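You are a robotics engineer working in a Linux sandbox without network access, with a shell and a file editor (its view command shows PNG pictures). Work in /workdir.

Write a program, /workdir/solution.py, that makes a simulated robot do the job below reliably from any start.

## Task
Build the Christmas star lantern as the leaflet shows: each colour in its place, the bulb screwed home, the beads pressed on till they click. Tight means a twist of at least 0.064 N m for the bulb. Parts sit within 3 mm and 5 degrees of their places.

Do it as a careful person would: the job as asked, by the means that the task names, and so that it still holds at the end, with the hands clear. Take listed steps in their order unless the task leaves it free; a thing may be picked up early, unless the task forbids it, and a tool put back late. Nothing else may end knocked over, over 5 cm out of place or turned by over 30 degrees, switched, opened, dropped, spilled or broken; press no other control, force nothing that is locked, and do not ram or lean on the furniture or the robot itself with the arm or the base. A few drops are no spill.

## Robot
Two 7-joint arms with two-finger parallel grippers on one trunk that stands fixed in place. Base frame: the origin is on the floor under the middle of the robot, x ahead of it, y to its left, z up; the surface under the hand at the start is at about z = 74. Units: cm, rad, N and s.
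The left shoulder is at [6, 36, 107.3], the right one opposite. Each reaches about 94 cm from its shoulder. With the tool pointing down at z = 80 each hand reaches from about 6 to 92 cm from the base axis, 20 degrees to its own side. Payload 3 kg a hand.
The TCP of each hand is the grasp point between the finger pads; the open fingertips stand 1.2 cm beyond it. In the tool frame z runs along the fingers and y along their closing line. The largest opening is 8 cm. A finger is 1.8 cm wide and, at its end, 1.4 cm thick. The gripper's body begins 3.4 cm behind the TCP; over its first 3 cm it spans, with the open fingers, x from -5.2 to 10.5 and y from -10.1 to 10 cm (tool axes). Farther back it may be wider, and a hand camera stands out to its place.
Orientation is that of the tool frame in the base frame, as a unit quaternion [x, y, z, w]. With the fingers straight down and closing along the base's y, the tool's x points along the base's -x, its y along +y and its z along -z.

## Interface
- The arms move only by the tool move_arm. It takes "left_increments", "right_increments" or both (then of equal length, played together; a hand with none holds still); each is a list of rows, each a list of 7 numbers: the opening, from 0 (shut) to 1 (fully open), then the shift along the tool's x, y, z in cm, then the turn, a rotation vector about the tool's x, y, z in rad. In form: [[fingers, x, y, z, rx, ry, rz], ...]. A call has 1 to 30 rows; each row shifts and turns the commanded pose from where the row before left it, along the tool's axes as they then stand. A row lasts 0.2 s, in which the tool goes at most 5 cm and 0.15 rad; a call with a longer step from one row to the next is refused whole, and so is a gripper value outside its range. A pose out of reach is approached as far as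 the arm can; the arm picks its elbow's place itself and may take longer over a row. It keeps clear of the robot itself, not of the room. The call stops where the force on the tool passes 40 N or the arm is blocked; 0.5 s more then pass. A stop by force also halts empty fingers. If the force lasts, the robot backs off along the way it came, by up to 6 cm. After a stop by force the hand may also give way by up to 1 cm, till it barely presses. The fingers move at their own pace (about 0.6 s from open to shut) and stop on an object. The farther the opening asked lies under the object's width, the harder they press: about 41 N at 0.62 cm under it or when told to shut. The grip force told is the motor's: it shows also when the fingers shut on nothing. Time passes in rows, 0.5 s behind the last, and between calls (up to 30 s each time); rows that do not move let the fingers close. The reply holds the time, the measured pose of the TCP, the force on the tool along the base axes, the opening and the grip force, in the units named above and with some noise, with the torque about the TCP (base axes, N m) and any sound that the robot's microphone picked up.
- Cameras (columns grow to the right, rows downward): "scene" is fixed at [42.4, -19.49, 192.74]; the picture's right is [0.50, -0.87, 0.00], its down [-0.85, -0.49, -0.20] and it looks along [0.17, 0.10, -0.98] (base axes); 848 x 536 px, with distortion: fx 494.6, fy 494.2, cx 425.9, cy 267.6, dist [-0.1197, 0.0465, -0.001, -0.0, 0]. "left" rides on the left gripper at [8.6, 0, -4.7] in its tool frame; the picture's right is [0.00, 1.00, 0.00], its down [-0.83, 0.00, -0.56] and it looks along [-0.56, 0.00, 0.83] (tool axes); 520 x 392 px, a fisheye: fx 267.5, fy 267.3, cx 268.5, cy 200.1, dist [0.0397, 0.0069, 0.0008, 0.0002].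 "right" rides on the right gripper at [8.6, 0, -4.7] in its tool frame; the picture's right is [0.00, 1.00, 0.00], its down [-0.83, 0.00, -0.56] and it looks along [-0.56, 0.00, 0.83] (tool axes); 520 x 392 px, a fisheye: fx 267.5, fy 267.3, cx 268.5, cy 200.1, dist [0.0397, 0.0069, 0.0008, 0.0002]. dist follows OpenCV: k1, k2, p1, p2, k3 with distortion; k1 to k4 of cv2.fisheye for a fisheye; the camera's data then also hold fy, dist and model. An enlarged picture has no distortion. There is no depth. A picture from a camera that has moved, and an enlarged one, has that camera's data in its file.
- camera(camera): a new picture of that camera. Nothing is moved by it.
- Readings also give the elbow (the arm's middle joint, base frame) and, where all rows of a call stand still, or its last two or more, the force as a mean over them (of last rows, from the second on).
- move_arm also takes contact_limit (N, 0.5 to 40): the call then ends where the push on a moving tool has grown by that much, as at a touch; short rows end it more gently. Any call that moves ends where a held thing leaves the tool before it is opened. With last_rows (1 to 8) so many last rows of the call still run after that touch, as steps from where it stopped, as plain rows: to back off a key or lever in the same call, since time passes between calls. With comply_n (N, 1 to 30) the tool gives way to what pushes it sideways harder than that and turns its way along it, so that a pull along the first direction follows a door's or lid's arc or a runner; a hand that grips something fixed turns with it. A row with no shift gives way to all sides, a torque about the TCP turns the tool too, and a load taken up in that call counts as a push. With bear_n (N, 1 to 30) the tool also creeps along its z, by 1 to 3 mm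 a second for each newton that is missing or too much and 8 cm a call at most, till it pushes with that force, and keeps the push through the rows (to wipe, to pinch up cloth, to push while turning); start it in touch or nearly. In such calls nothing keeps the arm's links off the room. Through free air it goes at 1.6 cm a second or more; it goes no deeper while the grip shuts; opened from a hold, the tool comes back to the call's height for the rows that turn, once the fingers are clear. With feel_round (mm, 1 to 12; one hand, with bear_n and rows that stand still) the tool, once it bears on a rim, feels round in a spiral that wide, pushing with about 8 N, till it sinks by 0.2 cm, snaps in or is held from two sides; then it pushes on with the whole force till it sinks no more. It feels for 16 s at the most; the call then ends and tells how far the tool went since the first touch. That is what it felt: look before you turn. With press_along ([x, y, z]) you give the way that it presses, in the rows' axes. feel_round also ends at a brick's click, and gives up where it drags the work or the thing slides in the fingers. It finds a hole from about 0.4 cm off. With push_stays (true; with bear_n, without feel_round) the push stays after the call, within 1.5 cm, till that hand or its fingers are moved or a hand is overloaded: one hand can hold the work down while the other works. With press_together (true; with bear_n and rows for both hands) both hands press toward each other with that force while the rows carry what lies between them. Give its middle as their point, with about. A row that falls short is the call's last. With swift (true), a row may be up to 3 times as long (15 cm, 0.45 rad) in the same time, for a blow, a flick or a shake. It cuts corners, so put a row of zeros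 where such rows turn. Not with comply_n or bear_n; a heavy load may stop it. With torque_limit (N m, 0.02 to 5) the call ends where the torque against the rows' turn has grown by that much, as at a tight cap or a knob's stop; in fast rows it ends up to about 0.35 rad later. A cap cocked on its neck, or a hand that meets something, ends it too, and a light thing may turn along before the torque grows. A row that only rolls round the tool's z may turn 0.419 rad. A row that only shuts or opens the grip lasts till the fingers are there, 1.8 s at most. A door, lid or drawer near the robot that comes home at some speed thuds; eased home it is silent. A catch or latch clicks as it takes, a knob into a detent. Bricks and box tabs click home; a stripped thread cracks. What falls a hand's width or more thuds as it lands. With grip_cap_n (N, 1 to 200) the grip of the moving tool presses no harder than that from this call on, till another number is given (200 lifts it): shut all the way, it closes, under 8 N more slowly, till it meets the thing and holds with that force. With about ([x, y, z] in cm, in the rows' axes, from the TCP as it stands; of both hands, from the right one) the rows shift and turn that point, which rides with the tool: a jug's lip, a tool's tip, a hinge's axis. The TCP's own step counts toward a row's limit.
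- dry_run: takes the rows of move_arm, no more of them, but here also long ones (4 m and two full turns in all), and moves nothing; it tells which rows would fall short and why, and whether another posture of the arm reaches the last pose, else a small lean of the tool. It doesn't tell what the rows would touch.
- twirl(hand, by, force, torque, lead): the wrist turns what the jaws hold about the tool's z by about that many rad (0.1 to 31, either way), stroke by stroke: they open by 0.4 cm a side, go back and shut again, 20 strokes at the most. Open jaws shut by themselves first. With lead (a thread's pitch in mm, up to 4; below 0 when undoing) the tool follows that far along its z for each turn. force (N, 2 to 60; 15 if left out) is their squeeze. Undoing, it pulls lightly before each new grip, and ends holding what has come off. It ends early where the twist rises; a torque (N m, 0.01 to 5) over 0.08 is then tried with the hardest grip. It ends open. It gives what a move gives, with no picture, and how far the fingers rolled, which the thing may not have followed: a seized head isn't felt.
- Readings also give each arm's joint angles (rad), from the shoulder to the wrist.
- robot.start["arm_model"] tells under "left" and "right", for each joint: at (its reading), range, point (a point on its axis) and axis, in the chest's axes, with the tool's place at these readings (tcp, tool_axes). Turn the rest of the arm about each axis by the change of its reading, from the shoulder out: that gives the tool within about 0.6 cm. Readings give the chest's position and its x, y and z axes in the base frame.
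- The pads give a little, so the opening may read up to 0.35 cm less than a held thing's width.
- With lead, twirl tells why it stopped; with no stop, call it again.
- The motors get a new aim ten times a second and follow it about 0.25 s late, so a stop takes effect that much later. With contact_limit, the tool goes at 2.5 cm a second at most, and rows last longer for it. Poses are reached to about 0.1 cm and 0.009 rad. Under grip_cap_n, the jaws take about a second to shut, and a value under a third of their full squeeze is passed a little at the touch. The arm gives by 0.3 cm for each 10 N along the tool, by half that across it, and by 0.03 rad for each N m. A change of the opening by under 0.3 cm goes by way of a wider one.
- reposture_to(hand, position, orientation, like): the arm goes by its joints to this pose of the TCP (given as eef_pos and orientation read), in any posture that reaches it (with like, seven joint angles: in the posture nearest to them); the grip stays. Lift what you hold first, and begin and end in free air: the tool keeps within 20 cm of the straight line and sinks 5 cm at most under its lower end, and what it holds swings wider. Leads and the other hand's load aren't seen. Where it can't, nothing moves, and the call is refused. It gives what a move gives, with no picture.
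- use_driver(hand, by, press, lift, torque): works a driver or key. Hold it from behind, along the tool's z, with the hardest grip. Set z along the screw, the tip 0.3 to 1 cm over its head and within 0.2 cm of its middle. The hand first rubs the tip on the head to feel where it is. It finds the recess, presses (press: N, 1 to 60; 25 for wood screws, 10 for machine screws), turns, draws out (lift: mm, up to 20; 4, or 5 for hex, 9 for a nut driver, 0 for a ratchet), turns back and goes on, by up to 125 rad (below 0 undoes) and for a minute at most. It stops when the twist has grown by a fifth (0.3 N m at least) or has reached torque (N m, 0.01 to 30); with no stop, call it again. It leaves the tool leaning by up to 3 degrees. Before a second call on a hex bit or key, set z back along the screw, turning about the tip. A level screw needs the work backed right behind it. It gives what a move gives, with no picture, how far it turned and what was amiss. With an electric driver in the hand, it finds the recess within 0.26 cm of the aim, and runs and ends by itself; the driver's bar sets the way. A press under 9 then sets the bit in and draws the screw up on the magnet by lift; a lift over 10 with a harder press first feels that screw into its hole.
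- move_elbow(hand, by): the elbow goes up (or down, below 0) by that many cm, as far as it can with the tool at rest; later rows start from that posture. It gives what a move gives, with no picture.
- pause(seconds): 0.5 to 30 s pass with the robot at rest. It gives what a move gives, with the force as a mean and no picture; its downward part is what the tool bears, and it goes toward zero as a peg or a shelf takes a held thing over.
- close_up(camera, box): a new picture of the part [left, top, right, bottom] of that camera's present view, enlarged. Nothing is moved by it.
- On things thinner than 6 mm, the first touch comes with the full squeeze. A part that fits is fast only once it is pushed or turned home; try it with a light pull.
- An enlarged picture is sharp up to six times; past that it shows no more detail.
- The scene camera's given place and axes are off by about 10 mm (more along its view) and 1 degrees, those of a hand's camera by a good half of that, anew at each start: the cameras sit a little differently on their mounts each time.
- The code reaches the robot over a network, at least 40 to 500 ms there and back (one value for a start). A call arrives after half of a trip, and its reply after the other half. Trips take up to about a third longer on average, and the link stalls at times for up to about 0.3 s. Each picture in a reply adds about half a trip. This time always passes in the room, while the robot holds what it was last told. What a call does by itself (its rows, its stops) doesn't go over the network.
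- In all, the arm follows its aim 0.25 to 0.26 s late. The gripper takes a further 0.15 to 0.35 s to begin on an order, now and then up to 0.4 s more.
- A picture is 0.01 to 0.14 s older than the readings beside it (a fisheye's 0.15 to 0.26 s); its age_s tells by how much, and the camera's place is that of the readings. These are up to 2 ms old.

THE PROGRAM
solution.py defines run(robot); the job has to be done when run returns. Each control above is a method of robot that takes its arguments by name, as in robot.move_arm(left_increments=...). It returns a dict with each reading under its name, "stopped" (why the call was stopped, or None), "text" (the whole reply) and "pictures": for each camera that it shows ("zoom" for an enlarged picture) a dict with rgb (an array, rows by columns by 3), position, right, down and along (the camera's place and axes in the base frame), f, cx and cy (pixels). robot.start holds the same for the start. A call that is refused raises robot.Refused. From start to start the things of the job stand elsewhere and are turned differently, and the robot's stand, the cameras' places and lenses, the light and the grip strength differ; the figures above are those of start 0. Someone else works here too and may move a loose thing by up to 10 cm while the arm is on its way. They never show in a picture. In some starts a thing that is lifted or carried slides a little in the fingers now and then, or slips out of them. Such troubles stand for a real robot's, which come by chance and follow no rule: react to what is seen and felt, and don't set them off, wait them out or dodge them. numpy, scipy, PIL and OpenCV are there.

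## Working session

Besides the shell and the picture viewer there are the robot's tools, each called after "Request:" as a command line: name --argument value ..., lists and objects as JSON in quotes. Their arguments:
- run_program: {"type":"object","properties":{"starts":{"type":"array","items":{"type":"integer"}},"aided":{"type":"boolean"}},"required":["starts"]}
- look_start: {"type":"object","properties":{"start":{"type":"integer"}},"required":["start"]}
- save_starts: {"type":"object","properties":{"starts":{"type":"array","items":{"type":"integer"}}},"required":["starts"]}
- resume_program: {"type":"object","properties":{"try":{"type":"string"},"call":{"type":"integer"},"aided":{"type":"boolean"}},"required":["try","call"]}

Start 0 reads:
t: 0.0
left_eef_pos: [63.0, 21.49, 103.08]
left_orientation: [0.0, 1.0, 0.0, 0.0]
left_force: [0.3, -0.1, 0.1]
left_wrist_torque: [0.02, -0.03, -0.02]
left_gripper_width: 8.0
left_gripper_force: 0.1
left_joint angles: [0.168, 0.157, 0.084, 1.974, -0.016, 1.011, 0.26]
left_elbow: [18.73, 33.17, 137.28]
right_eef_pos: [54.45, -16.21, 101.23]
right_orientation: [0.0, 1.0, 0.0, 0.0]
right_force: [0.8, 0.4, -0.5]
right_wrist_torque: [0.02, 0.01, -0.01]
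right_gripper_width: 7.99
right_gripper_force: 0.0
right_joint angles: [0.283, -0.003, 0.106, 2.234, 0.0, 0.911, 0.389]
right_elbow: [13.43, -32.98, 138.74]
chest position: [0.0, 0.0, 107.32]
chest axes: [[1.0, -0.0004, 0.0], [0.0004, 1.0, 0.0], [0.0, 0.0, 1.0]]
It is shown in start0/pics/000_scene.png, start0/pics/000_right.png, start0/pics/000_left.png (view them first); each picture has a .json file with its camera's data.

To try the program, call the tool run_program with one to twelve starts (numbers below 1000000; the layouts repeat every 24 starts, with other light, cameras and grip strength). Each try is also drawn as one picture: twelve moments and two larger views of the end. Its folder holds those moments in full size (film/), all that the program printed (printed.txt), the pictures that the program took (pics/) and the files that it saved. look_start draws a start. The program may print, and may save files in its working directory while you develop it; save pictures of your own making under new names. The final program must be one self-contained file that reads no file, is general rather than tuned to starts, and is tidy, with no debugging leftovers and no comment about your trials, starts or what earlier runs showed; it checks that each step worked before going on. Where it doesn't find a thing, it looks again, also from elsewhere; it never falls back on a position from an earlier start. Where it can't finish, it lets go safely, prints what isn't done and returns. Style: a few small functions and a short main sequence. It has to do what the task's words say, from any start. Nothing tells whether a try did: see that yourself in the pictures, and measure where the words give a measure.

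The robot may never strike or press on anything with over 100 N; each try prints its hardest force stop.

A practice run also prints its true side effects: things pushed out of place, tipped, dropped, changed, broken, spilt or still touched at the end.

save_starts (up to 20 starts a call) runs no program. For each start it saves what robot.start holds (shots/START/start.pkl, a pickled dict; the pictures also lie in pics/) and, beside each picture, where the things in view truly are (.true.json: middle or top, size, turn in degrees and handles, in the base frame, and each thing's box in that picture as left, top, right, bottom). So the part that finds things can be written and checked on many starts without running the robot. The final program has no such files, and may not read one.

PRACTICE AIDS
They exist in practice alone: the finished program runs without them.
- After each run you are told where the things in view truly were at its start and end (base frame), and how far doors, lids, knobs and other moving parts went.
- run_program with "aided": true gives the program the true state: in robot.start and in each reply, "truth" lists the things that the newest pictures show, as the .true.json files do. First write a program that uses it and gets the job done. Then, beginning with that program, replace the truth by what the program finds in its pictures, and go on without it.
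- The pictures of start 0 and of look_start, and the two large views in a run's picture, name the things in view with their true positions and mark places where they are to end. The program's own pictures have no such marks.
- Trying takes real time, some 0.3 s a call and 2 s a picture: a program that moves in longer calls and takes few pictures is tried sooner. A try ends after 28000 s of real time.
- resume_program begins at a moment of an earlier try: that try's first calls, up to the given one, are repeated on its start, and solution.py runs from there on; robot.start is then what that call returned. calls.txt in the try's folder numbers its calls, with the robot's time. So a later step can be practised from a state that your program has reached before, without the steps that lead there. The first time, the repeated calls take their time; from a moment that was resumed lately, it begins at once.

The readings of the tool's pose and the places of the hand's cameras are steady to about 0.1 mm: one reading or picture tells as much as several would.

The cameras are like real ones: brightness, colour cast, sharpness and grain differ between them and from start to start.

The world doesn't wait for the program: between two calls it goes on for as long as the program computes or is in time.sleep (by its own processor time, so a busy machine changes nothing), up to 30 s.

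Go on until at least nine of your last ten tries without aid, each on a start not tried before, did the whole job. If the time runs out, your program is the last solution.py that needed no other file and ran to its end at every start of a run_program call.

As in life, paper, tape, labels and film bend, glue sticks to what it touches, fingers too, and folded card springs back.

```bash
cd /workdir; ls -laR . | head -50; cat start0/pics/*.json; nproc; free -g; python3 -c "import cv2, numpy, scipy; print(cv2.__version__, numpy.__version__, scipy.__version__)"
```

```text
.:
total 16
drwxr-xr-x  4 agent agent 4096 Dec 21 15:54 .
drwxr-xr-x 22 root  root  4096 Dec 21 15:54 ..
drwxr-xr-x  2 agent agent 4096 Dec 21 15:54 pics
drwxr-xr-x  3 agent agent 4096 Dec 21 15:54 start0

./pics:
total 8
drwxr-xr-x 2 agent agent 4096 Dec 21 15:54 .
drwxr-xr-x 4 agent agent 4096 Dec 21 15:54 ..

./start0:
total 12
drwxr-xr-x 3 agent agent 4096 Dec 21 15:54 .
drwxr-xr-x 4 agent agent 4096 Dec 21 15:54 ..
drwxr-xr-x 2 agent agent 4096 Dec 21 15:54 pics

./start0/pics:
total 1216
drwxr-xr-x 2 agent agent   4096 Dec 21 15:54 .
drwxr-xr-x 3 agent agent   4096 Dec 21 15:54 ..
-rw-r--r-- 1 agent agent    269 Jan  1  1970 000_left.json
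-rw-r--r-- 1 agent agent 279060 Jan  1  1970 000_left.png
-rw-r--r-- 1 agent agent    270 Jan  1  1970 000_right.json
-rw-r--r-- 1 agent agent 293589 Jan  1  1970 000_right.png
-rw-r--r-- 1 agent agent    271 Jan  1  1970 000_scene.json
-rw-r--r-- 1 agent agent 646600 Jan  1  1970 000_scene.png
{"position": [54.42, 21.45, 107.86], "right": [-0.0009, 1.0, -0.0003], "down": [0.8267, 0.0009, 0.5628], "along": [0.5628, 0.0002, -0.8267], "f": 267.5, "cx": 268.5, "cy": 200.1, "fy": 267.3, "dist": [0.0397, 0.0069, 0.0008, 0.0002], "model": "fisheye", "age_s": 0.218}{"position": [45.88, -16.14, 106.01], "right": [-0.0008, 1.0, -0.0003], "down": [0.8264, 0.0007, 0.5631], "along": [0.5631, 0.0002, -0.8264], "f": 267.5, "cx": 268.5, "cy": 200.1, "fy": 267.3, "dist": [0.0397, 0.0069, 0.0008, 0.0002], "model": "fisheye", "age_s": 0.166}{"position": [42.4, -19.49, 192.74], "right": [0.5013, -0.8653, 0.0], "down": [-0.8476, -0.4911, -0.2011], "along": [0.174, 0.1008, -0.9796], "f": 494.6, "cx": 425.9, "cy": 267.6, "fy": 494.2, "dist": [-0.1197, 0.0465, -0.001, -0.0, 0], "model": "radial", "age_s": 0.046}2
               total        used        free      shared  buff/cache   available
Mem:               3           0           3           0           0           3
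Swap:              0           0           0
4.12.0 2.3.5 1.16.1
```

View /workdir/start0/pics/000_scene.png

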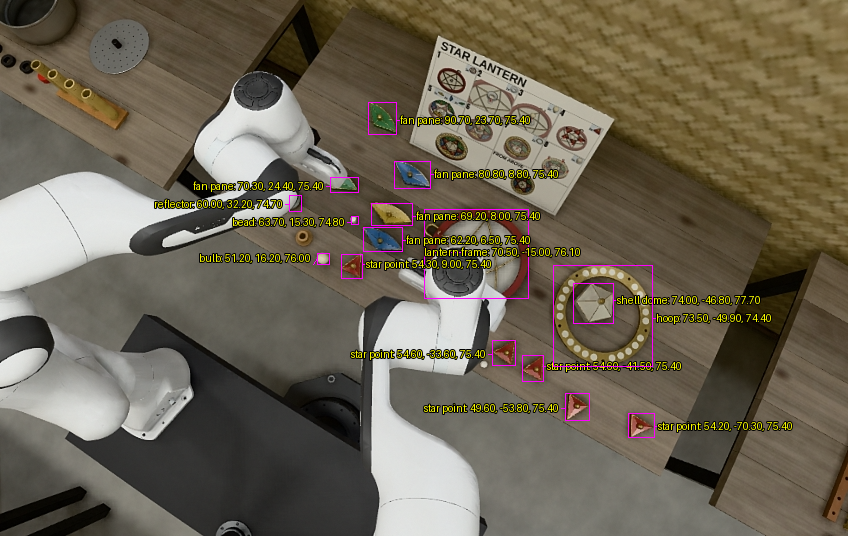

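View /workdir/start0/pics/000_right.png

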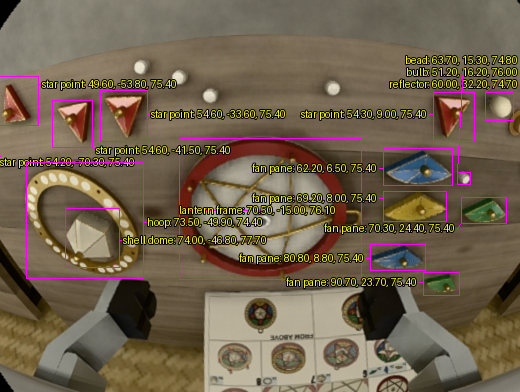

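View /workdir/start0/pics/000_left.png

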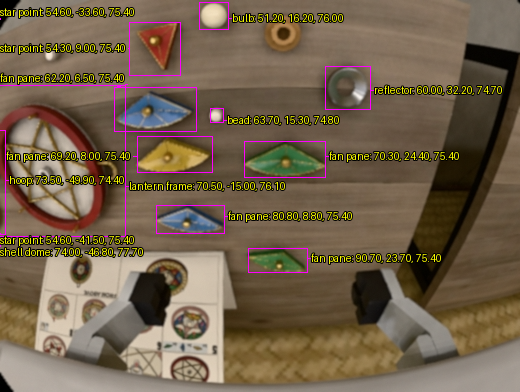

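Request:
save_starts --starts '[0,1,2,3,4,5,6,7,8,9,10,11]'

```text
shots/0: start.pkl, pics/000_scene.true.json, pics/000_right.true.json, pics/000_left.true.json
shots/1: start.pkl, pics/000_scene.true.json, pics/000_right.true.json, pics/000_left.true.json
shots/2: start.pkl, pics/000_scene.true.json, pics/000_right.true.json, pics/000_left.true.json
shots/3: start.pkl, pics/000_scene.true.json, pics/000_right.true.json, pics/000_left.true.json
shots/4: start.pkl, pics/000_scene.true.json, pics/000_right.true.json, pics/000_left.true.json
shots/5: start.pkl, pics/000_scene.true.json, pics/000_right.true.json, pics/000_left.true.json
shots/6: start.pkl, pics/000_scene.true.json, pics/000_right.true.json, pics/000_left.true.json
shots/7: start.pkl, pics/000_scene.true.json, pics/000_right.true.json, pics/000_left.true.json
shots/8: start.pkl, pics/000_scene.true.json, pics/000_right.true.json, pics/000_left.true.json
shots/9: start.pkl, pics/000_scene.true.json, pics/000_right.true.json, pics/000_left.true.json
shots/10: start.pkl, pics/000_scene.true.json, pics/000_right.true.json, pics/000_left.true.json
shots/11: start.pkl, pics/000_scene.true.json, pics/000_right.true.json, pics/000_left.true.json
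```

```bash
cd /workdir; ls shots shots/0 shots/0/* pics | head -80; cat shots/0/pics/*scene*.true.json 2>/dev/null || cat shots/0/*scene*.true.json
```

```text
shots/0/start.pkl

pics:

shots:
0
1
10
11
2
3
4
5
6
7
8
9

shots/0:
pics
start.pkl

shots/0/pics:
000_left.json
000_left.png
000_left.true.json
000_right.json
000_right.png
000_right.true.json
000_scene.json
000_scene.png
000_scene.true.json
{"time_s": 0.0, "things": [{"name": "lantern frame", "centre": [70.5, -15.0, 76.1], "size": [24.4, 27.5, 4.2], "yaw": -2.0, "tilt": 0, "foot_top_z": [74.0, 78.1], "box": [424, 209, 528, 298]}, {"name": "star point", "centre": [54.6, -33.6, 75.4], "size": [5.4, 5.6, 2.9], "yaw": -96.0, "tilt": 0, "foot_top_z": [74.0, 76.9], "box": [492, 340, 515, 365]}, {"name": "fan pane", "centre": [90.7, 23.7, 75.4], "size": [11.6, 4.9, 2.9], "yaw": -110.0, "tilt": 0, "foot_top_z": [74.0, 76.9], "box": [368, 102, 396, 134]}, {"name": "star point", "centre": [54.6, -41.5, 75.4], "size": [5.4, 5.6, 2.9], "yaw": -90.0, "tilt": 0, "foot_top_z": [74.0, 76.9], "box": [522, 355, 543, 381]}, {"name": "fan pane", "centre": [62.2, 6.5, 75.4], "size": [11.6, 4.9, 2.9], "yaw": -90.0, "tilt": 0, "foot_top_z": [74.0, 76.9], "box": [363, 227, 402, 251]}, {"name": "star point", "centre": [54.2, -70.3, 75.4], "size": [5.4, 5.6, 2.9], "yaw": -155.0, "tilt": 0, "foot_top_z": [74.0, 76.9], "box": [628, 413, 654, 437]}, {"name": "fan pane", "centre": [69.2, 8.0, 75.4], "size": [11.6, 4.9, 2.9], "yaw": -85.0, "tilt": 0, "foot_top_z": [74.0, 76.9], "box": [371, 203, 412, 225]}, {"name": "star point", "centre": [49.6, -53.8, 75.4], "size": [5.4, 5.6, 2.9], "yaw": 86.0, "tilt": 0, "foot_top_z": [74.0, 76.9], "box": [565, 393, 589, 420]}, {"name": "fan pane", "centre": [80.8, 8.8, 75.4], "size": [11.6, 4.9, 2.9],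 "yaw": -98.0, "tilt": 0, "foot_top_z": [74.0, 76.9], "box": [394, 161, 430, 188]}, {"name": "star point", "centre": [54.3, 9.0, 75.4], "size": [5.4, 5.6, 2.9], "yaw": -86.0, "tilt": 0, "foot_top_z": [74.0, 76.9], "box": [341, 254, 362, 278]}, {"name": "fan pane", "centre": [70.3, 24.4, 75.4], "size": [11.6, 4.9, 2.9], "yaw": -92.0, "tilt": 0, "foot_top_z": [74.0, 76.9], "box": [330, 177, 358, 192]}, {"name": "shell dome", "centre": [74.0, -46.8, 77.7], "size": [9.4, 8.9, 7.5], "yaw": -85.0, "tilt": 0, "foot_top_z": [74.0, 81.5], "box": [573, 283, 613, 323]}, {"name": "reflector", "centre": [60.0, 32.2, 74.7], "size": [5.2, 5.2, 1.3], "yaw": 61.0, "tilt": 0, "foot_top_z": [74.0, 75.3], "box": [289, 195, 301, 211]}, {"name": "hoop", "centre": [73.5, -49.9, 74.4], "size": [24.4, 24.4, 0.9], "yaw": -100.0, "tilt": 0, "foot_top_z": [74.0, 74.9], "box": [553, 265, 652, 366]}, {"name": "bulb", "centre": [51.2, 16.2, 76.0], "size": [2.8, 2.8, 4.0], "yaw": 45.0, "tilt": 0, "foot_top_z": [74.0, 78.0], "box": [317, 253, 329, 264]}, {"name": "bead", "centre": [63.7, 15.3, 74.8], "size": [1.6, 1.6, 1.7], "yaw": 96.0, "tilt": 0, "foot_top_z": [74.0, 75.7], "box": [351, 216, 358, 224]}]}
```

```bash
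cd /workdir; python3 -c "
import pickle,numpy as np
d=pickle.load(open('shots/0/start.pkl','rb'))
for k,v in d.items():
    if k=='pictures':
        for c,p in v.items(): print(c,{a:(b.shape if hasattr(b,'shape') and a=='rgb' else b) for a,b in p.items()})
    else: print(k,repr(v))
"
python3 -c "
from PIL import Image
ims=[Image.open(f'/workdir/shots/{i}/pics/000_scene.png') for i in range(12)]
for k in range(3):
    m=Image.new('RGB',(848*2,536*2))
    for j in range(4): m.paste(ims[4*k+j],(848*(j%2),536*(j//2)))
    m.save(f'/tmp/m{k}.png')
"
```

```text
stopped None
text 't: 0.0\nleft_eef_pos: [63.0, 21.49, 103.08]\nleft_orientation: [0.0, 1.0, 0.0, 0.0]\nleft_force: [0.3, -0.1, 0.1]\nleft_wrist_torque: [0.02, -0.03, -0.02]\nleft_gripper_width: 8.0\nleft_gripper_force: 0.1\nleft_joint angles: [0.168, 0.157, 0.084, 1.974, -0.016, 1.011, 0.26]\nleft_elbow: [18.73, 33.17, 137.28]\nright_eef_pos: [54.45, -16.21, 101.23]\nright_orientation: [0.0, 1.0, 0.0, 0.0]\nright_force: [0.8, 0.4, -0.5]\nright_wrist_torque: [0.02, 0.01, -0.01]\nright_gripper_width: 7.99\nright_gripper_force: 0.0\nright_joint angles: [0.283, -0.003, 0.106, 2.234, 0.0, 0.911, 0.389]\nright_elbow: [13.43, -32.98, 138.74]\nchest position: [0.0, 0.0, 107.32]\nchest axes: [[1.0, -0.0004, 0.0], [0.0004, 1.0, 0.0], [0.0, 0.0, 1.0]]'
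t 0.0
left_eef_pos [63.0, 21.49, 103.08]
left_orientation [0.0, 1.0, 0.0, 0.0]
left_force [0.3, -0.1, 0.1]
left_wrist_torque [0.02, -0.03, -0.02]
left_gripper_width 8.0
left_gripper_force 0.1
left_joint angles [0.168, 0.157, 0.084, 1.974, -0.016, 1.011, 0.26]
left_elbow [18.73, 33.17, 137.28]
right_eef_pos [54.45, -16.21, 101.23]
right_orientation [0.0, 1.0, 0.0, 0.0]
right_force [0.8, 0.4, -0.5]
right_wrist_torque [0.02, 0.01, -0.01]
right_gripper_width 7.99
right_gripper_force 0.0
right_joint angles [0.283, -0.003, 0.106, 2.234, 0.0, 0.911, 0.389]
right_elbow [13.43, -32.98, 138.74]
chest position [0.0, 0.0, 107.32]
chest axes [[1.0, -0.0004, 0.0], [0.0004, 1.0, 0.0], [0.0, 0.0, 1.0]]
scene {'position': array([ 42.4 , -19.49, 192.74]), 'right': array([ 0.5013, -0.8653,  0.    ]), 'down': array([-0.8476, -0.4911, -0.2011]), 'along': array([ 0.174 ,  0.1008, -0.9796]), 'f': 494.6, 'cx': 425.9, 'cy': 267.6, 'fy': 494.2, 'dist': array([-0.1197,  0.0465, -0.001 , -0.    ,  0.    ]), 'model': 'radial', 'age_s': 0.046, 'rgb': (536, 848, 3)}
right {'position': array([ 45.88, -16.14, 106.01]), 'right': array([-8.e-04,  1.e+00, -3.e-04]), 'down': array([8.264e-01, 7.000e-04, 5.631e-01]), 'along': array([ 5.631e-01,  2.000e-04, -8.264e-01]), 'f': 267.5, 'cx': 268.5, 'cy': 200.1, 'fy': 267.3, 'dist': array([0.0397, 0.0069, 0.0008, 0.0002]), 'model': 'fisheye', 'age_s': 0.166, 'rgb': (392, 520, 3)}
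left {'position': array([ 54.42,  21.45, 107.86]), 'right': array([-9.e-04,  1.e+00, -3.e-04]), 'down': array([0.8267, 0.0009, 0.5628]), 'along': array([ 5.628e-01,  2.000e-04, -8.267e-01]), 'f': 267.5, 'cx': 268.5, 'cy': 200.1, 'fy': 267.3, 'dist': array([0.0397, 0.0069, 0.0008, 0.0002]), 'model': 'fisheye', 'age_s': 0.218, 'rgb': (392, 520, 3)}
arm_model {'left': {'at': [0.16773, 0.15778, 0.08465, 1.97414, -0.01571, 1.0102, 0.25936], 'range': [[-2.86234, 2.86234], [-1.72788, 1.72788], [-2.86234, 2.86234], [0.10472, 3.03687], [-2.86234, 2.86234], [-0.57596, 3.12414], [-3.64774, 2.07694]], 'point': [[6.0, 36.0, 0.0], [6.0, 36.0, 0.0], [10.9, 35.17, 31.21], [18.78, 33.13, 29.92], [54.49, 23.78, 16.48], [54.49, 23.78, 16.48], [62.99, 21.52, 5.78]], 'axis': [[0.0, 0.0, -1.0], [0.1669, 0.986, 0.0], [-0.1549, 0.0262, -0.9876], [0.2486, 0.9685, -0.0133], [-0.8185, 0.2174, 0.5317], [0.2567, 0.9665, 0.0], [0.0001, 0.0, 1.0]], 'slides': [False, False, False, False, False, False, False], 'tcp': [62.99, 21.52, -4.22], 'tool_axes': [[-1.0, 0.0003, 0.0001], [0.0003, 1.0, 0.0], [-0.0001, 0.0, -1.0]]}, 'right': {'at': [0.28187, -0.00332, 0.10647, 2.23385, 0.00035, 0.91106, 0.38851], 'range': [[-2.86234, 2.86234], [-1.72788, 1.72788], [-2.86234, 2.86234], [0.10472, 3.03687], [-2.86234, 2.86234], [-0.57596, 3.12414], [-3.64774, 2.07694]], 'point': [[6.0, -36.0, 0.0], [6.0, -36.0, 0.0], [5.9, -36.03, 31.6], [13.54, -32.9, 31.63], [46.3, -19.51, 14.61], [46.3, -19.51, 14.61], [54.45, -16.18, 3.91]], 'axis': [[0.0, 0.0, 1.0], [-0.2782, 0.9605, 0.0], [-0.0031, -0.0009, 1.0], [-0.3787, 0.9255, -0.0003], [0.7314, 0.299, -0.6129], [-0.3785, 0.9256, -0.0001], [0.0, -0.0001, -1.0]], 'slides': [False, False, False, False, False, False, False], 'tcp': [54.45, -16.18, -6.09], 'tool_axes': [[-1.0, 0.0004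, 0.0], [0.0004, 1.0, -0.0001], [0.0, -0.0001, -1.0]]}}
```

View /tmp/m0.png

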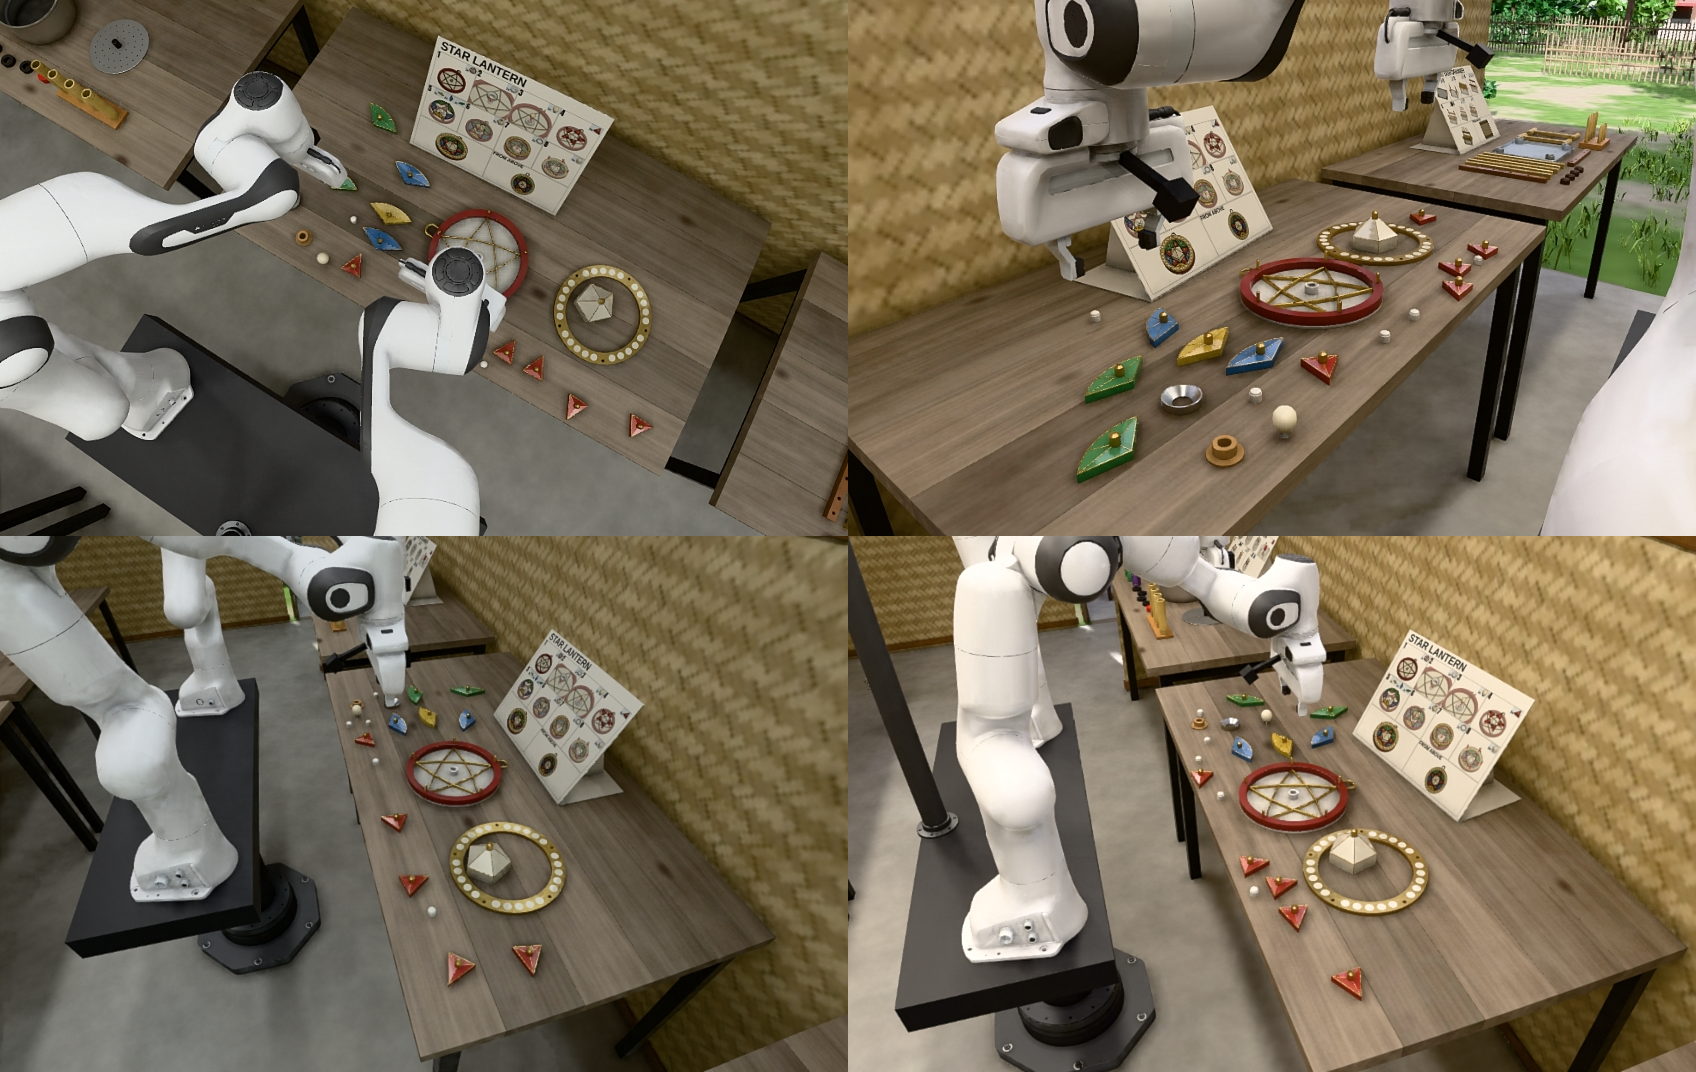

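View /tmp/m1.png

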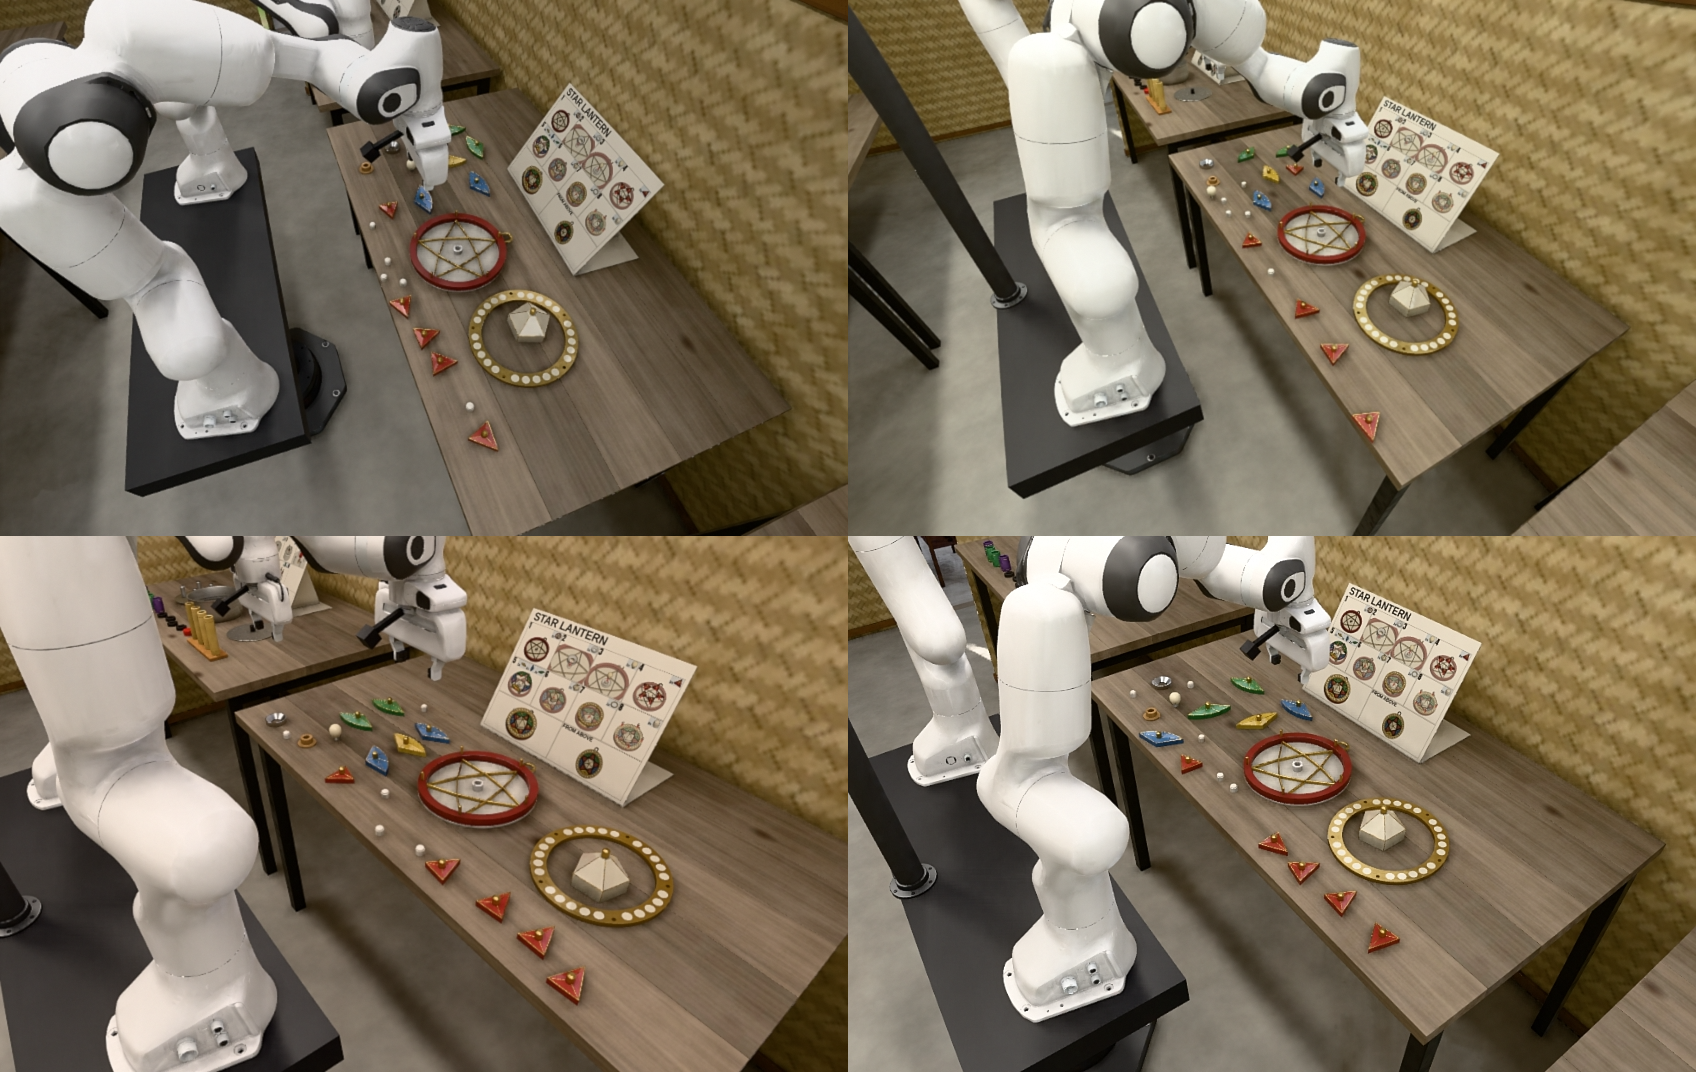

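Request:
save_starts --starts '[12,13,14,15,16,17,18,19,20,21,22,23]'

```text
shots/12: start.pkl, pics/000_scene.true.json, pics/000_right.true.json, pics/000_left.true.json
shots/13: start.pkl, pics/000_scene.true.json, pics/000_right.true.json, pics/000_left.true.json
shots/14: start.pkl, pics/000_scene.true.json, pics/000_right.true.json, pics/000_left.true.json
shots/15: start.pkl, pics/000_scene.true.json, pics/000_right.true.json, pics/000_left.true.json
shots/16: start.pkl, pics/000_scene.true.json, pics/000_right.true.json, pics/000_left.true.json
shots/17: start.pkl, pics/000_scene.true.json, pics/000_right.true.json, pics/000_left.true.json
shots/18: start.pkl, pics/000_scene.true.json, pics/000_right.true.json, pics/000_left.true.json
shots/19: start.pkl, pics/000_scene.true.json, pics/000_right.true.json, pics/000_left.true.json
shots/20: start.pkl, pics/000_scene.true.json, pics/000_right.true.json, pics/000_left.true.json
shots/21: start.pkl, pics/000_scene.true.json, pics/000_right.true.json, pics/000_left.true.json
shots/22: start.pkl, pics/000_scene.true.json, pics/000_right.true.json, pics/000_left.true.json
shots/23: start.pkl, pics/000_scene.true.json, pics/000_right.true.json, pics/000_left.true.json
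```

```bash
cd /workdir; cat > /tmp/summ.py <<'E'
import json,pickle,numpy as np,collections
allp=collections.defaultdict(list)
for s in range(24):
    d=pickle.load(open(f'shots/{s}/start.pkl','rb'))
    th={}
    for c in ['scene','left','right']:
        for t in json.load(open(f'shots/{s}/pics/000_{c}.true.json'))['things']:
            th[(t['name'],tuple(t['centre']))]=t
    fr=[t for t in th.values() if t['name']=='lantern frame']
    cnt=collections.Counter(t['name'] for t in th.values())
    print(s,'L',d['left_eef_pos'],'R',d['right_eef_pos'],d['left_orientation'],'chest',d['chest position'],np.round(d['chest axes'][0],3), 'shoulder',d['arm_model']['left']['point'][0],'frame',[(t['centre'],t['yaw']) for t in fr], sum(cnt.values()), 'f',d['pictures']['left']['f'],d['pictures']['left']['rgb'].shape)
    for t in th.values(): allp[t['name']].append(t['centre']+[t['yaw']]+t['size']+[t['tilt']])
for k,v in allp.items():
    v=np.array(v);print(k,len(v),v.min(0),v.max(0))
E
python3 /tmp/summ.py
```

```text
0 L [63.0, 21.49, 103.08] R [54.45, -16.21, 101.23] [0.0, 1.0, 0.0, 0.0] chest [0.0, 0.0, 107.32] [ 1. -0.  0.] shoulder [6.0, 36.0, 0.0] frame [([70.5, -15.0, 76.1], -2.0)] 16 f 267.5 (392, 520, 3)
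1 L [56.33, 25.13, 98.81] R [49.96, -26.64, 108.04] [0.001, 1.0, 0.0, 0.0] chest [0.0, -0.01, 107.32] [ 1. -0.  0.] shoulder [6.0, 36.0, 0.0] frame [([65.6, -21.5, 76.1], -88.0)] 16 f 267.5 (392, 520, 3)
2 L [63.55, 28.4, 101.27] R [49.83, -25.42, 103.91] [0.0, 1.0, 0.0, 0.0] chest [0.0, 0.0, 107.3] [ 1. -0.  0.] shoulder [6.0, 36.0, 0.0] frame [([68.8, -21.7, 76.1], -91.0)] 16 f 267.5 (392, 520, 3)
3 L [56.16, 31.34, 108.63] R [60.57, -15.27, 99.52] [0.0, 1.0, 0.0, 0.0] chest [0.01, 0.01, 107.31] [ 1. -0.  0.] shoulder [6.0, 36.0, 0.0] frame [([62.4, -15.4, 76.1], -90.0)] 16 f 267.5 (392, 520, 3)
4 L [51.71, 28.21, 99.62] R [52.55, -17.8, 106.0] [0.0, 1.0, 0.0, 0.0] chest [0.01, 0.01, 107.3] [ 1. -0.  0.] shoulder [6.0, 36.0, 0.0] frame [([63.7, -16.4, 76.1], -91.0)] 16 f 267.5 (392, 520, 3)
5 L [54.14, 29.24, 108.29] R [61.56, -21.32, 98.47] [0.001, 1.0, 0.0, 0.0] chest [-0.01, -0.0, 107.3] [ 1. -0.  0.] shoulder [6.0, 36.0, 0.0] frame [([66.3, -16.5, 76.1], -88.0)] 16 f 267.5 (392, 520, 3)
6 L [46.13, 26.35, 100.03] R [54.77, -15.44, 103.7] [0.0, 1.0, 0.0, 0.0] chest [-0.01, 0.01, 107.3] [ 1. -0.  0.] shoulder [6.0, 36.0, 0.0] frame [([68.6, -19.7, 76.1], -96.0)] 16 f 267.5 (392, 520, 3)
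7 L [51.77, 37.19, 99.71] R [62.53, -15.01, 101.12] [0.001, 1.0, 0.0, 0.0] chest [0.0, 0.0, 107.3] [ 1. -0.  0.] shoulder [6.0, 36.0, 0.0] frame [([66.4, -15.8, 76.1], -89.0)] 16 f 267.5 (392, 520, 3)
8 L [63.35, 18.63, 101.57] R [43.3, -27.72, 107.96] [0.0, 1.0, 0.0, 0.0] chest [0.01, -0.02, 107.3] [1. 0. 0.] shoulder [6.0, 36.0, 0.0] frame [([72.0, -24.5, 76.1], -90.0)] 16 f 267.5 (392, 520, 3)
9 L [48.7, 34.93, 106.32] R [51.37, -18.22, 103.81] [0.0, 1.0, 0.0, 0.0] chest [0.01, -0.01, 107.3] [ 1. -0.  0.] shoulder [6.0, 36.0, 0.0] frame [([67.6, -11.0, 76.1], -92.0)] 16 f 267.5 (392, 520, 3)
10 L [47.59, 22.38, 101.21] R [56.44, -15.18, 101.06] [0.0, 1.0, 0.0, 0.0] chest [-0.0, -0.01, 107.29] [ 1. -0.  0.] shoulder [6.0, 36.0, 0.0] frame [([69.1, -15.3, 76.1], -90.0)] 16 f 267.5 (392, 520, 3)
11 L [59.26, 31.11, 98.54] R [50.47, -18.08, 102.94] [0.0, 1.0, 0.0, 0.0] chest [0.01, -0.01, 107.31] [1. 0. 0.] shoulder [6.0, 36.0, 0.0] frame [([63.1, -11.2, 76.1], -92.0)] 16 f 267.5 (392, 520, 3)
12 L [47.92, 7.71, 99.33] R [40.19, -32.86, 102.86] [0.0, 1.0, 0.0, 0.0] chest [0.0, -0.01, 107.3] [ 1. -0.  0.] shoulder [6.0, 36.0, 0.0] frame [([69.1, -30.2, 76.1], -92.0)] 16 f 267.5 (392, 520, 3)
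13 L [63.59, 26.78, 107.11] R [60.51, -20.76, 106.88] [0.0, 1.0, 0.0, 0.0] chest [0.0, -0.01, 107.31] [ 1. -0.  0.] shoulder [6.0, 36.0, 0.0] frame [([72.6, -20.0, 76.1], -90.0)] 16 f 267.5 (392, 520, 3)
14 L [48.05, 6.59, 101.37] R [42.54, -30.16, 99.65] [0.0, 1.0, 0.0, 0.0] chest [0.01, 0.0, 107.31] [ 1. -0.  0.] shoulder [6.0, 36.0, 0.0] frame [([63.2, -30.0, 76.1], -91.0)] 16 f 267.5 (392, 520, 3)
15 L [61.13, 28.92, 98.62] R [66.56, -20.67, 108.71] [0.0, 1.0, 0.0, 0.0] chest [-0.02, 0.0, 107.31] [ 1. -0.  0.] shoulder [6.0, 36.0, 0.0] frame [([64.0, -15.0, 76.1], -90.0)] 16 f 267.5 (392, 520, 3)
16 L [62.65, 28.89, 101.9] R [63.5, -26.1, 108.2] [0.001, 1.0, 0.0, 0.0] chest [-0.0, -0.02, 107.3] [ 1. -0.  0.] shoulder [6.0, 36.0, 0.0] frame [([59.4, -19.0, 76.1], -87.0)] 16 f 267.5 (392, 520, 3)
17 L [55.35, 17.77, 100.16] R [60.67, -30.92, 102.96] [0.0, 1.0, 0.0, 0.0] chest [0.0, 0.01, 107.31] [ 1. -0.  0.] shoulder [6.0, 36.0, 0.0] frame [([66.1, -26.3, 76.1], -89.0)] 16 f 267.5 (392, 520, 3)
18 L [63.39, 21.39, 98.36] R [51.98, -19.45, 105.08] [0.0, 1.0, 0.0, 0.0] chest [0.0, -0.0, 107.29] [ 1. -0.  0.] shoulder [6.0, 36.0, 0.0] frame [([68.4, -19.7, 76.1], -93.0)] 16 f 267.5 (392, 520, 3)
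19 L [60.39, 22.78, 102.77] R [48.78, -29.75, 101.91] [0.0, 1.0, 0.0, 0.0] chest [0.0, -0.01, 107.29] [ 1. -0.  0.] shoulder [6.0, 36.0, 0.0] frame [([67.9, -25.6, 76.1], -96.0)] 16 f 267.5 (392, 520, 3)
20 L [64.49, 22.18, 97.8] R [51.56, -28.85, 101.82] [0.0, 1.0, 0.0, 0.0] chest [0.01, 0.01, 107.32] [ 1. -0.  0.] shoulder [6.0, 36.0, 0.0] frame [([71.1, -24.3, 76.1], -90.0)] 16 f 267.5 (392, 520, 3)
21 L [64.3, 1.46, 107.25] R [51.59, -41.16, 105.93] [0.0, 1.0, 0.0, 0.0] chest [-0.01, 0.0, 107.31] [1. 0. 0.] shoulder [6.0, 36.0, 0.0] frame [([68.1, -31.3, 76.1], -91.0)] 16 f 267.5 (392, 520, 3)
22 L [54.59, 33.82, 106.5] R [57.46, -15.71, 102.12] [0.0, 1.0, 0.0, 0.0] chest [0.01, 0.0, 107.29] [ 1. -0.  0.] shoulder [6.0, 36.0, 0.0] frame [([74.6, -13.6, 76.1], -90.0)] 16 f 267.5 (392, 520, 3)
23 L [58.89, 10.59, 99.46] R [60.45, -33.24, 106.5] [0.0, 1.0, 0.0, 0.0] chest [0.0, 0.0, 107.31] [ 1. -0.  0.] shoulder [6.0, 36.0, 0.0] frame [([67.8, -29.9, 76.1], -85.0)] 16 f 267.5 (392, 520, 3)
lantern frame 24 [ 59.4 -31.3  76.1 -96.   24.4  27.5   4.2   0. ] [ 74.6 -11.   76.1  -2.   24.4  27.5   4.2   0. ]
star point 120 [  42.   -84.9   75.4 -179.     5.4    5.6    2.9    0. ] [ 75.8  31.3  75.4 178.    5.4   5.6   2.9   0. ]
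fan pane 120 [  45.   -12.9   75.4 -178.    11.6    4.9    2.9    0. ] [ 94.4  38.7  75.4 179.   11.6   4.9   2.9   0. ]
shell dome 24 [ 64.  -64.5  77.7 -99.    9.4   8.9   7.5   0. ] [ 79.2 -37.9  77.7 -36.    9.4   8.9   7.5   0. ]
reflector 24 [  46.2  -12.3   74.7 -149.     5.2    5.2    1.3    0. ] [ 90.1  36.1  74.7 159.    5.2   5.2   1.3   0. ]
hoop 24 [  66.1  -62.1   74.4 -100.    24.4   24.4    0.9    0. ] [ 77.5 -40.5  74.4 -62.   24.4  24.4   0.9   0. ]
bulb 24 [  44.9  -23.2   76.  -161.     2.8    2.8    4.     0. ] [ 73.7  36.1  76.  176.    2.8   2.8   4.    0. ]
bead 24 [  42.5  -21.1   74.8 -178.     1.6    1.6    1.7    0. ] [ 87.4  30.7  74.8 171.    1.6   1.6   1.7   0. ]
```

```bash
cd /workdir; cat > solution.py <<'E'
import numpy as np, pickle
def run(robot):
    r=robot.close_up(camera='scene', box=[470,80,710,330])
    print(r['text'])
    print({k:(v.shape if k=='rgb' else v) for k,v in r['pictures']['zoom'].items()})
    for b in ([510,100,620,190],[590,120,700,210],[490,160,600,250],[570,180,680,275], [410,200,550,300],[520,270,680,400],[250,150,460,260]):
        r=robot.close_up(camera='scene', box=b)
    print(robot.start['truth'])
    print(dir(robot))
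E
```

```text
(no output)
```

Request:
run_program --starts '[6]' --aided true

```text
start 6: the program ran to its end; ended at 4 s after 8 calls; force stops 0; side effects: none; picture: runs/003_start6/film.png
truly, at the start (base frame, cm): lantern frame middle [68.6, -19.7, 76.1], turned -96.0 degrees; star point middle [47.2, -33.7, 75.4], turned -95.0 degrees; fan pane middle [73.8, 21.6, 75.4], turned 101.0 degrees; star point middle [48.6, -45.2, 75.4], turned -83.0 degrees; fan pane middle [56.6, 2.0, 75.4], turned -110.0 degrees; star point middle [48.8, -54.4, 75.4], turned -89.0 degrees; fan pane middle [65.7, 3.0, 75.4], turned -87.0 degrees; star point middle [46.6, -62.5, 75.4], turned -84.0 degrees; fan pane middle [73.3, 4.2, 75.4], turned -82.0 degrees; star point middle [46.5, 1.5, 75.4], turned 77.0 degrees; fan pane middle [63.2, 20.2, 75.4], turned 102.0 degrees; shell dome middle [65.1, -52.2, 77.7], turned -49.0 degrees; reflector middle [47.3, 32.9, 74.7], turned -39.0 degrees; hoop middle [67.5, -50.7, 74.4], turned -77.0 degrees; bulb middle [54.7, 16.1, 76.0], turned -94.0 degrees; bead middle [80.2, 15.2, 74.8], turned -42.0 degrees
truly, at the end (base frame, cm): lantern frame middle [68.6, -19.7, 76.1], turned -96.0 degrees; star point middle [47.2, -33.7, 75.4], turned -95.0 degrees; fan pane middle [73.8, 21.6, 75.4], turned 101.0 degrees; star point middle [48.6, -45.2, 75.4], turned -83.0 degrees; fan pane middle [56.6, 2.0, 75.4], turned -110.0 degrees; star point middle [48.8, -54.4, 75.4], turned -89.0 degrees; fan pane middle [65.7, 3.0, 75.4], turned -87.0 degrees; star point middle [46.6, -62.5, 75.4], turned -84.0 degrees; fan pane middle [73.3, 4.2, 75.4], turned -82.0 degrees; star point middle [46.5, 1.5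, 75.4], turned 77.0 degrees; fan pane middle [63.2, 20.2, 75.4], turned 102.0 degrees; shell dome middle [65.1, -52.2, 77.7], turned -49.0 degrees; reflector middle [47.3, 32.9, 74.7], turned -39.0 degrees; hoop middle [67.5, -50.7, 74.4], turned -77.0 degrees; bulb middle [54.7, 16.1, 76.0], turned -94.0 degrees; bead middle [80.2, 15.2, 74.8], turned -42.0 degrees
, 'size': [24.4, 27.5, 4.2], 'yaw': -96.0, 'tilt': 0, 'foot_top_z': [74.0, 78.1]}, {'name': 'star point', 'centre': [47.2, -33.7, 75.4], 'size': [5.4, 5.6, 2.9], 'yaw': -95.0, 'tilt': 0, 'foot_top_z': [74.0, 76.9]}, {'name': 'fan pane', 'centre': [73.8, 21.6, 75.4], 'size': [11.6, 4.9, 2.9], 'yaw': 101.0, 'tilt': 0, 'foot_top_z': [74.0, 76.9]}, {'name': 'star point', 'centre': [48.6, -45.2, 75.4], 'size': [5.4, 5.6, 2.9], 'yaw': -83.0, 'tilt': 0, 'foot_top_z': [74.0, 76.9]}, {'name': 'fan pane', 'centre': [56.6, 2.0, 75.4], 'size': [11.6, 4.9, 2.9], 'yaw': -110.0, 'tilt': 0, 'foot_top_z': [74.0, 76.9]}, {'name': 'star point', 'centre': [48.8, -54.4, 75.4], 'size': [5.4, 5.6, 2.9], 'yaw': -89.0, 'tilt': 0, 'foot_top_z': [74.0, 76.9]}, {'name': 'fan pane', 'centre': [65.7, 3.0, 75.4], 'size': [11.6, 4.9, 2.9], 'yaw': -87.0, 'tilt': 0, 'foot_top_z': [74.0, 76.9]}, {'name': 'star point', 'centre': [46.6, -62.5, 75.4], 'size': [5.4, 5.6, 2.9], 'yaw': -84.0, 'tilt': 0, 'foot_top_z': [74.0, 76.9]}, {'name': 'fan pane', 'centre': [73.3, 4.2, 75.4], 'size': [11.6, 4.9, 2.9], 'yaw': -82.0, 'tilt': 0, 'foot_top_z': [74.0, 76.9]}, {'name': 'star point', 'centre': [46.5, 1.5, 75.4], 'size': [5.4, 5.6, 2.9], 'yaw': 77.0, 'tilt': 0, 'foot_top_z': [74.0, 76.9]}, {'name': 'fan pane', 'centre': [63.2, 20.2, 75.4], 'size': [11.6, 4.9, 2.9], 'yaw': 102.0, 'tilt': 0, 'foot_top_z': [74.0, 76.9]}, {'name': 'shell dome', 'centre':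 [65.1, -52.2, 77.7], 'size': [9.4, 8.9, 7.5], 'yaw': -49.0, 'tilt': 0, 'foot_top_z': [74.0, 81.5]}, {'name': 'reflector', 'centre': [47.3, 32.9, 74.7], 'size': [5.2, 5.2, 1.3], 'yaw': -39.0, 'tilt': 0, 'foot_top_z': [74.0, 75.3]}, {'name': 'hoop', 'centre': [67.5, -50.7, 74.4], 'size': [24.4, 24.4, 0.9], 'yaw': -77.0, 'tilt': 0, 'foot_top_z': [74.0, 74.9]}, {'name': 'bulb', 'centre': [54.7, 16.1, 76.0], 'size': [2.8, 2.8, 4.0], 'yaw': -94.0, 'tilt': 0, 'foot_top_z': [74.0, 78.0]}, {'name': 'bead', 'centre': [80.2, 15.2, 74.8], 'size': [1.6, 1.6, 1.7], 'yaw': -42.0, 'tilt': 0, 'foot_top_z': [74.0, 75.7]}]
['Refused', '__class__', '__delattr__', '__dict__', '__dir__', '__doc__', '__eq__', '__firstlineno__', '__format__', '__ge__', '__getattr__', '__getattribute__', '__getstate__', '__gt__', '__hash__', '__init__', '__init_subclass__', '__le__', '__lt__', '__module__', '__ne__', '__new__', '__reduce__', '__reduce_ex__', '__repr__', '__setattr__', '__sizeof__', '__static_attributes__', '__str__', '__subclasshook__', '__weakref__', '_answer', '_n', 'start']
```

```bash
cd /workdir; ls -R runs/003_start6; cat runs/003_start6/printed.txt | cut -c1-600 | head -40; cat runs/003_start6/calls.txt
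```

```text
runs/003_start6:
calls.txt
film
film.png
pics
printed.txt
solution.py

runs/003_start6/film:
00_0s.png
01_0s.png
02_0s.png
03_0s.png
04_0s.png
05_0s.png
06_4s.png
07_4s.png
08_4s.png
09_4s.png
10_4s.png
11_4s.png

runs/003_start6/pics:
000_left.json
000_left.png
000_right.json
000_right.png
000_scene.json
000_scene.png
001_zoom.json
001_zoom.png
002_zoom.json
002_zoom.png
003_zoom.json
003_zoom.png
004_zoom.json
004_zoom.png
005_zoom.json
005_zoom.png
006_zoom.json
006_zoom.png
007_zoom.json
007_zoom.png
008_zoom.json
008_zoom.png
2.08 times; it has an f, cx and cy of its own
{'position': array([  1.95, -86.69, 139.62]), 'right': array([ 0.781 , -0.6246,  0.    ]), 'down': array([-0.3744, -0.4682, -0.8004]), 'along': array([ 0.4999,  0.6251, -0.5995]), 'f': 1160.8, 'cx': 70.9, 'cy': 405.4, 'age_s': 0.027, 'rgb': (540, 848, 3)}
[{'name': 'lantern frame', 'centre': [68.6, -19.7, 76.1], 'size': [24.4, 27.5, 4.2], 'yaw': -96.0, 'tilt': 0, 'foot_top_z': [74.0, 78.1]}, {'name': 'star point', 'centre': [47.2, -33.7, 75.4], 'size': [5.4, 5.6, 2.9], 'yaw': -95.0, 'tilt': 0, 'foot_top_z': [74.0, 76.9]}, {'name': 'fan pane', 'centre': [73.8, 21.6, 75.4], 'size': [11.6, 4.9, 2.9], 'yaw': 101.0, 'tilt': 0, 'foot_top_z': [74.0, 76.9]}, {'name': 'star point', 'centre': [48.6, -45.2, 75.4], 'size': [5.4, 5.6, 2.9], 'yaw': -83.0, 'tilt': 0, 'foot_top_z': [74.0, 76.9]}, {'name': 'fan pane', 'centre': [56.6, 2.0, 75.4], 'size': [11.6,
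['Refused', '__class__', '__delattr__', '__dict__', '__dir__', '__doc__', '__eq__', '__firstlineno__', '__format__', '__ge__', '__getattr__', '__getattribute__', '__getstate__', '__gt__', '__hash__', '__init__', '__init_subclass__', '__le__', '__lt__', '__module__', '__ne__', '__new__', '__reduce__', '__reduce_ex__', '__repr__', '__setattr__', '__sizeof__', '__static_attributes__', '__str__', '__subclasshook__', '__weakref__', '_answer', '_n', 'start']
1 0.2 s close_up
2 0.7 s close_up
3 1.1 s close_up
4 1.5 s close_up
5 2.0 s close_up
6 2.5 s close_up
7 2.9 s close_up
8 3.4 s close_up
```

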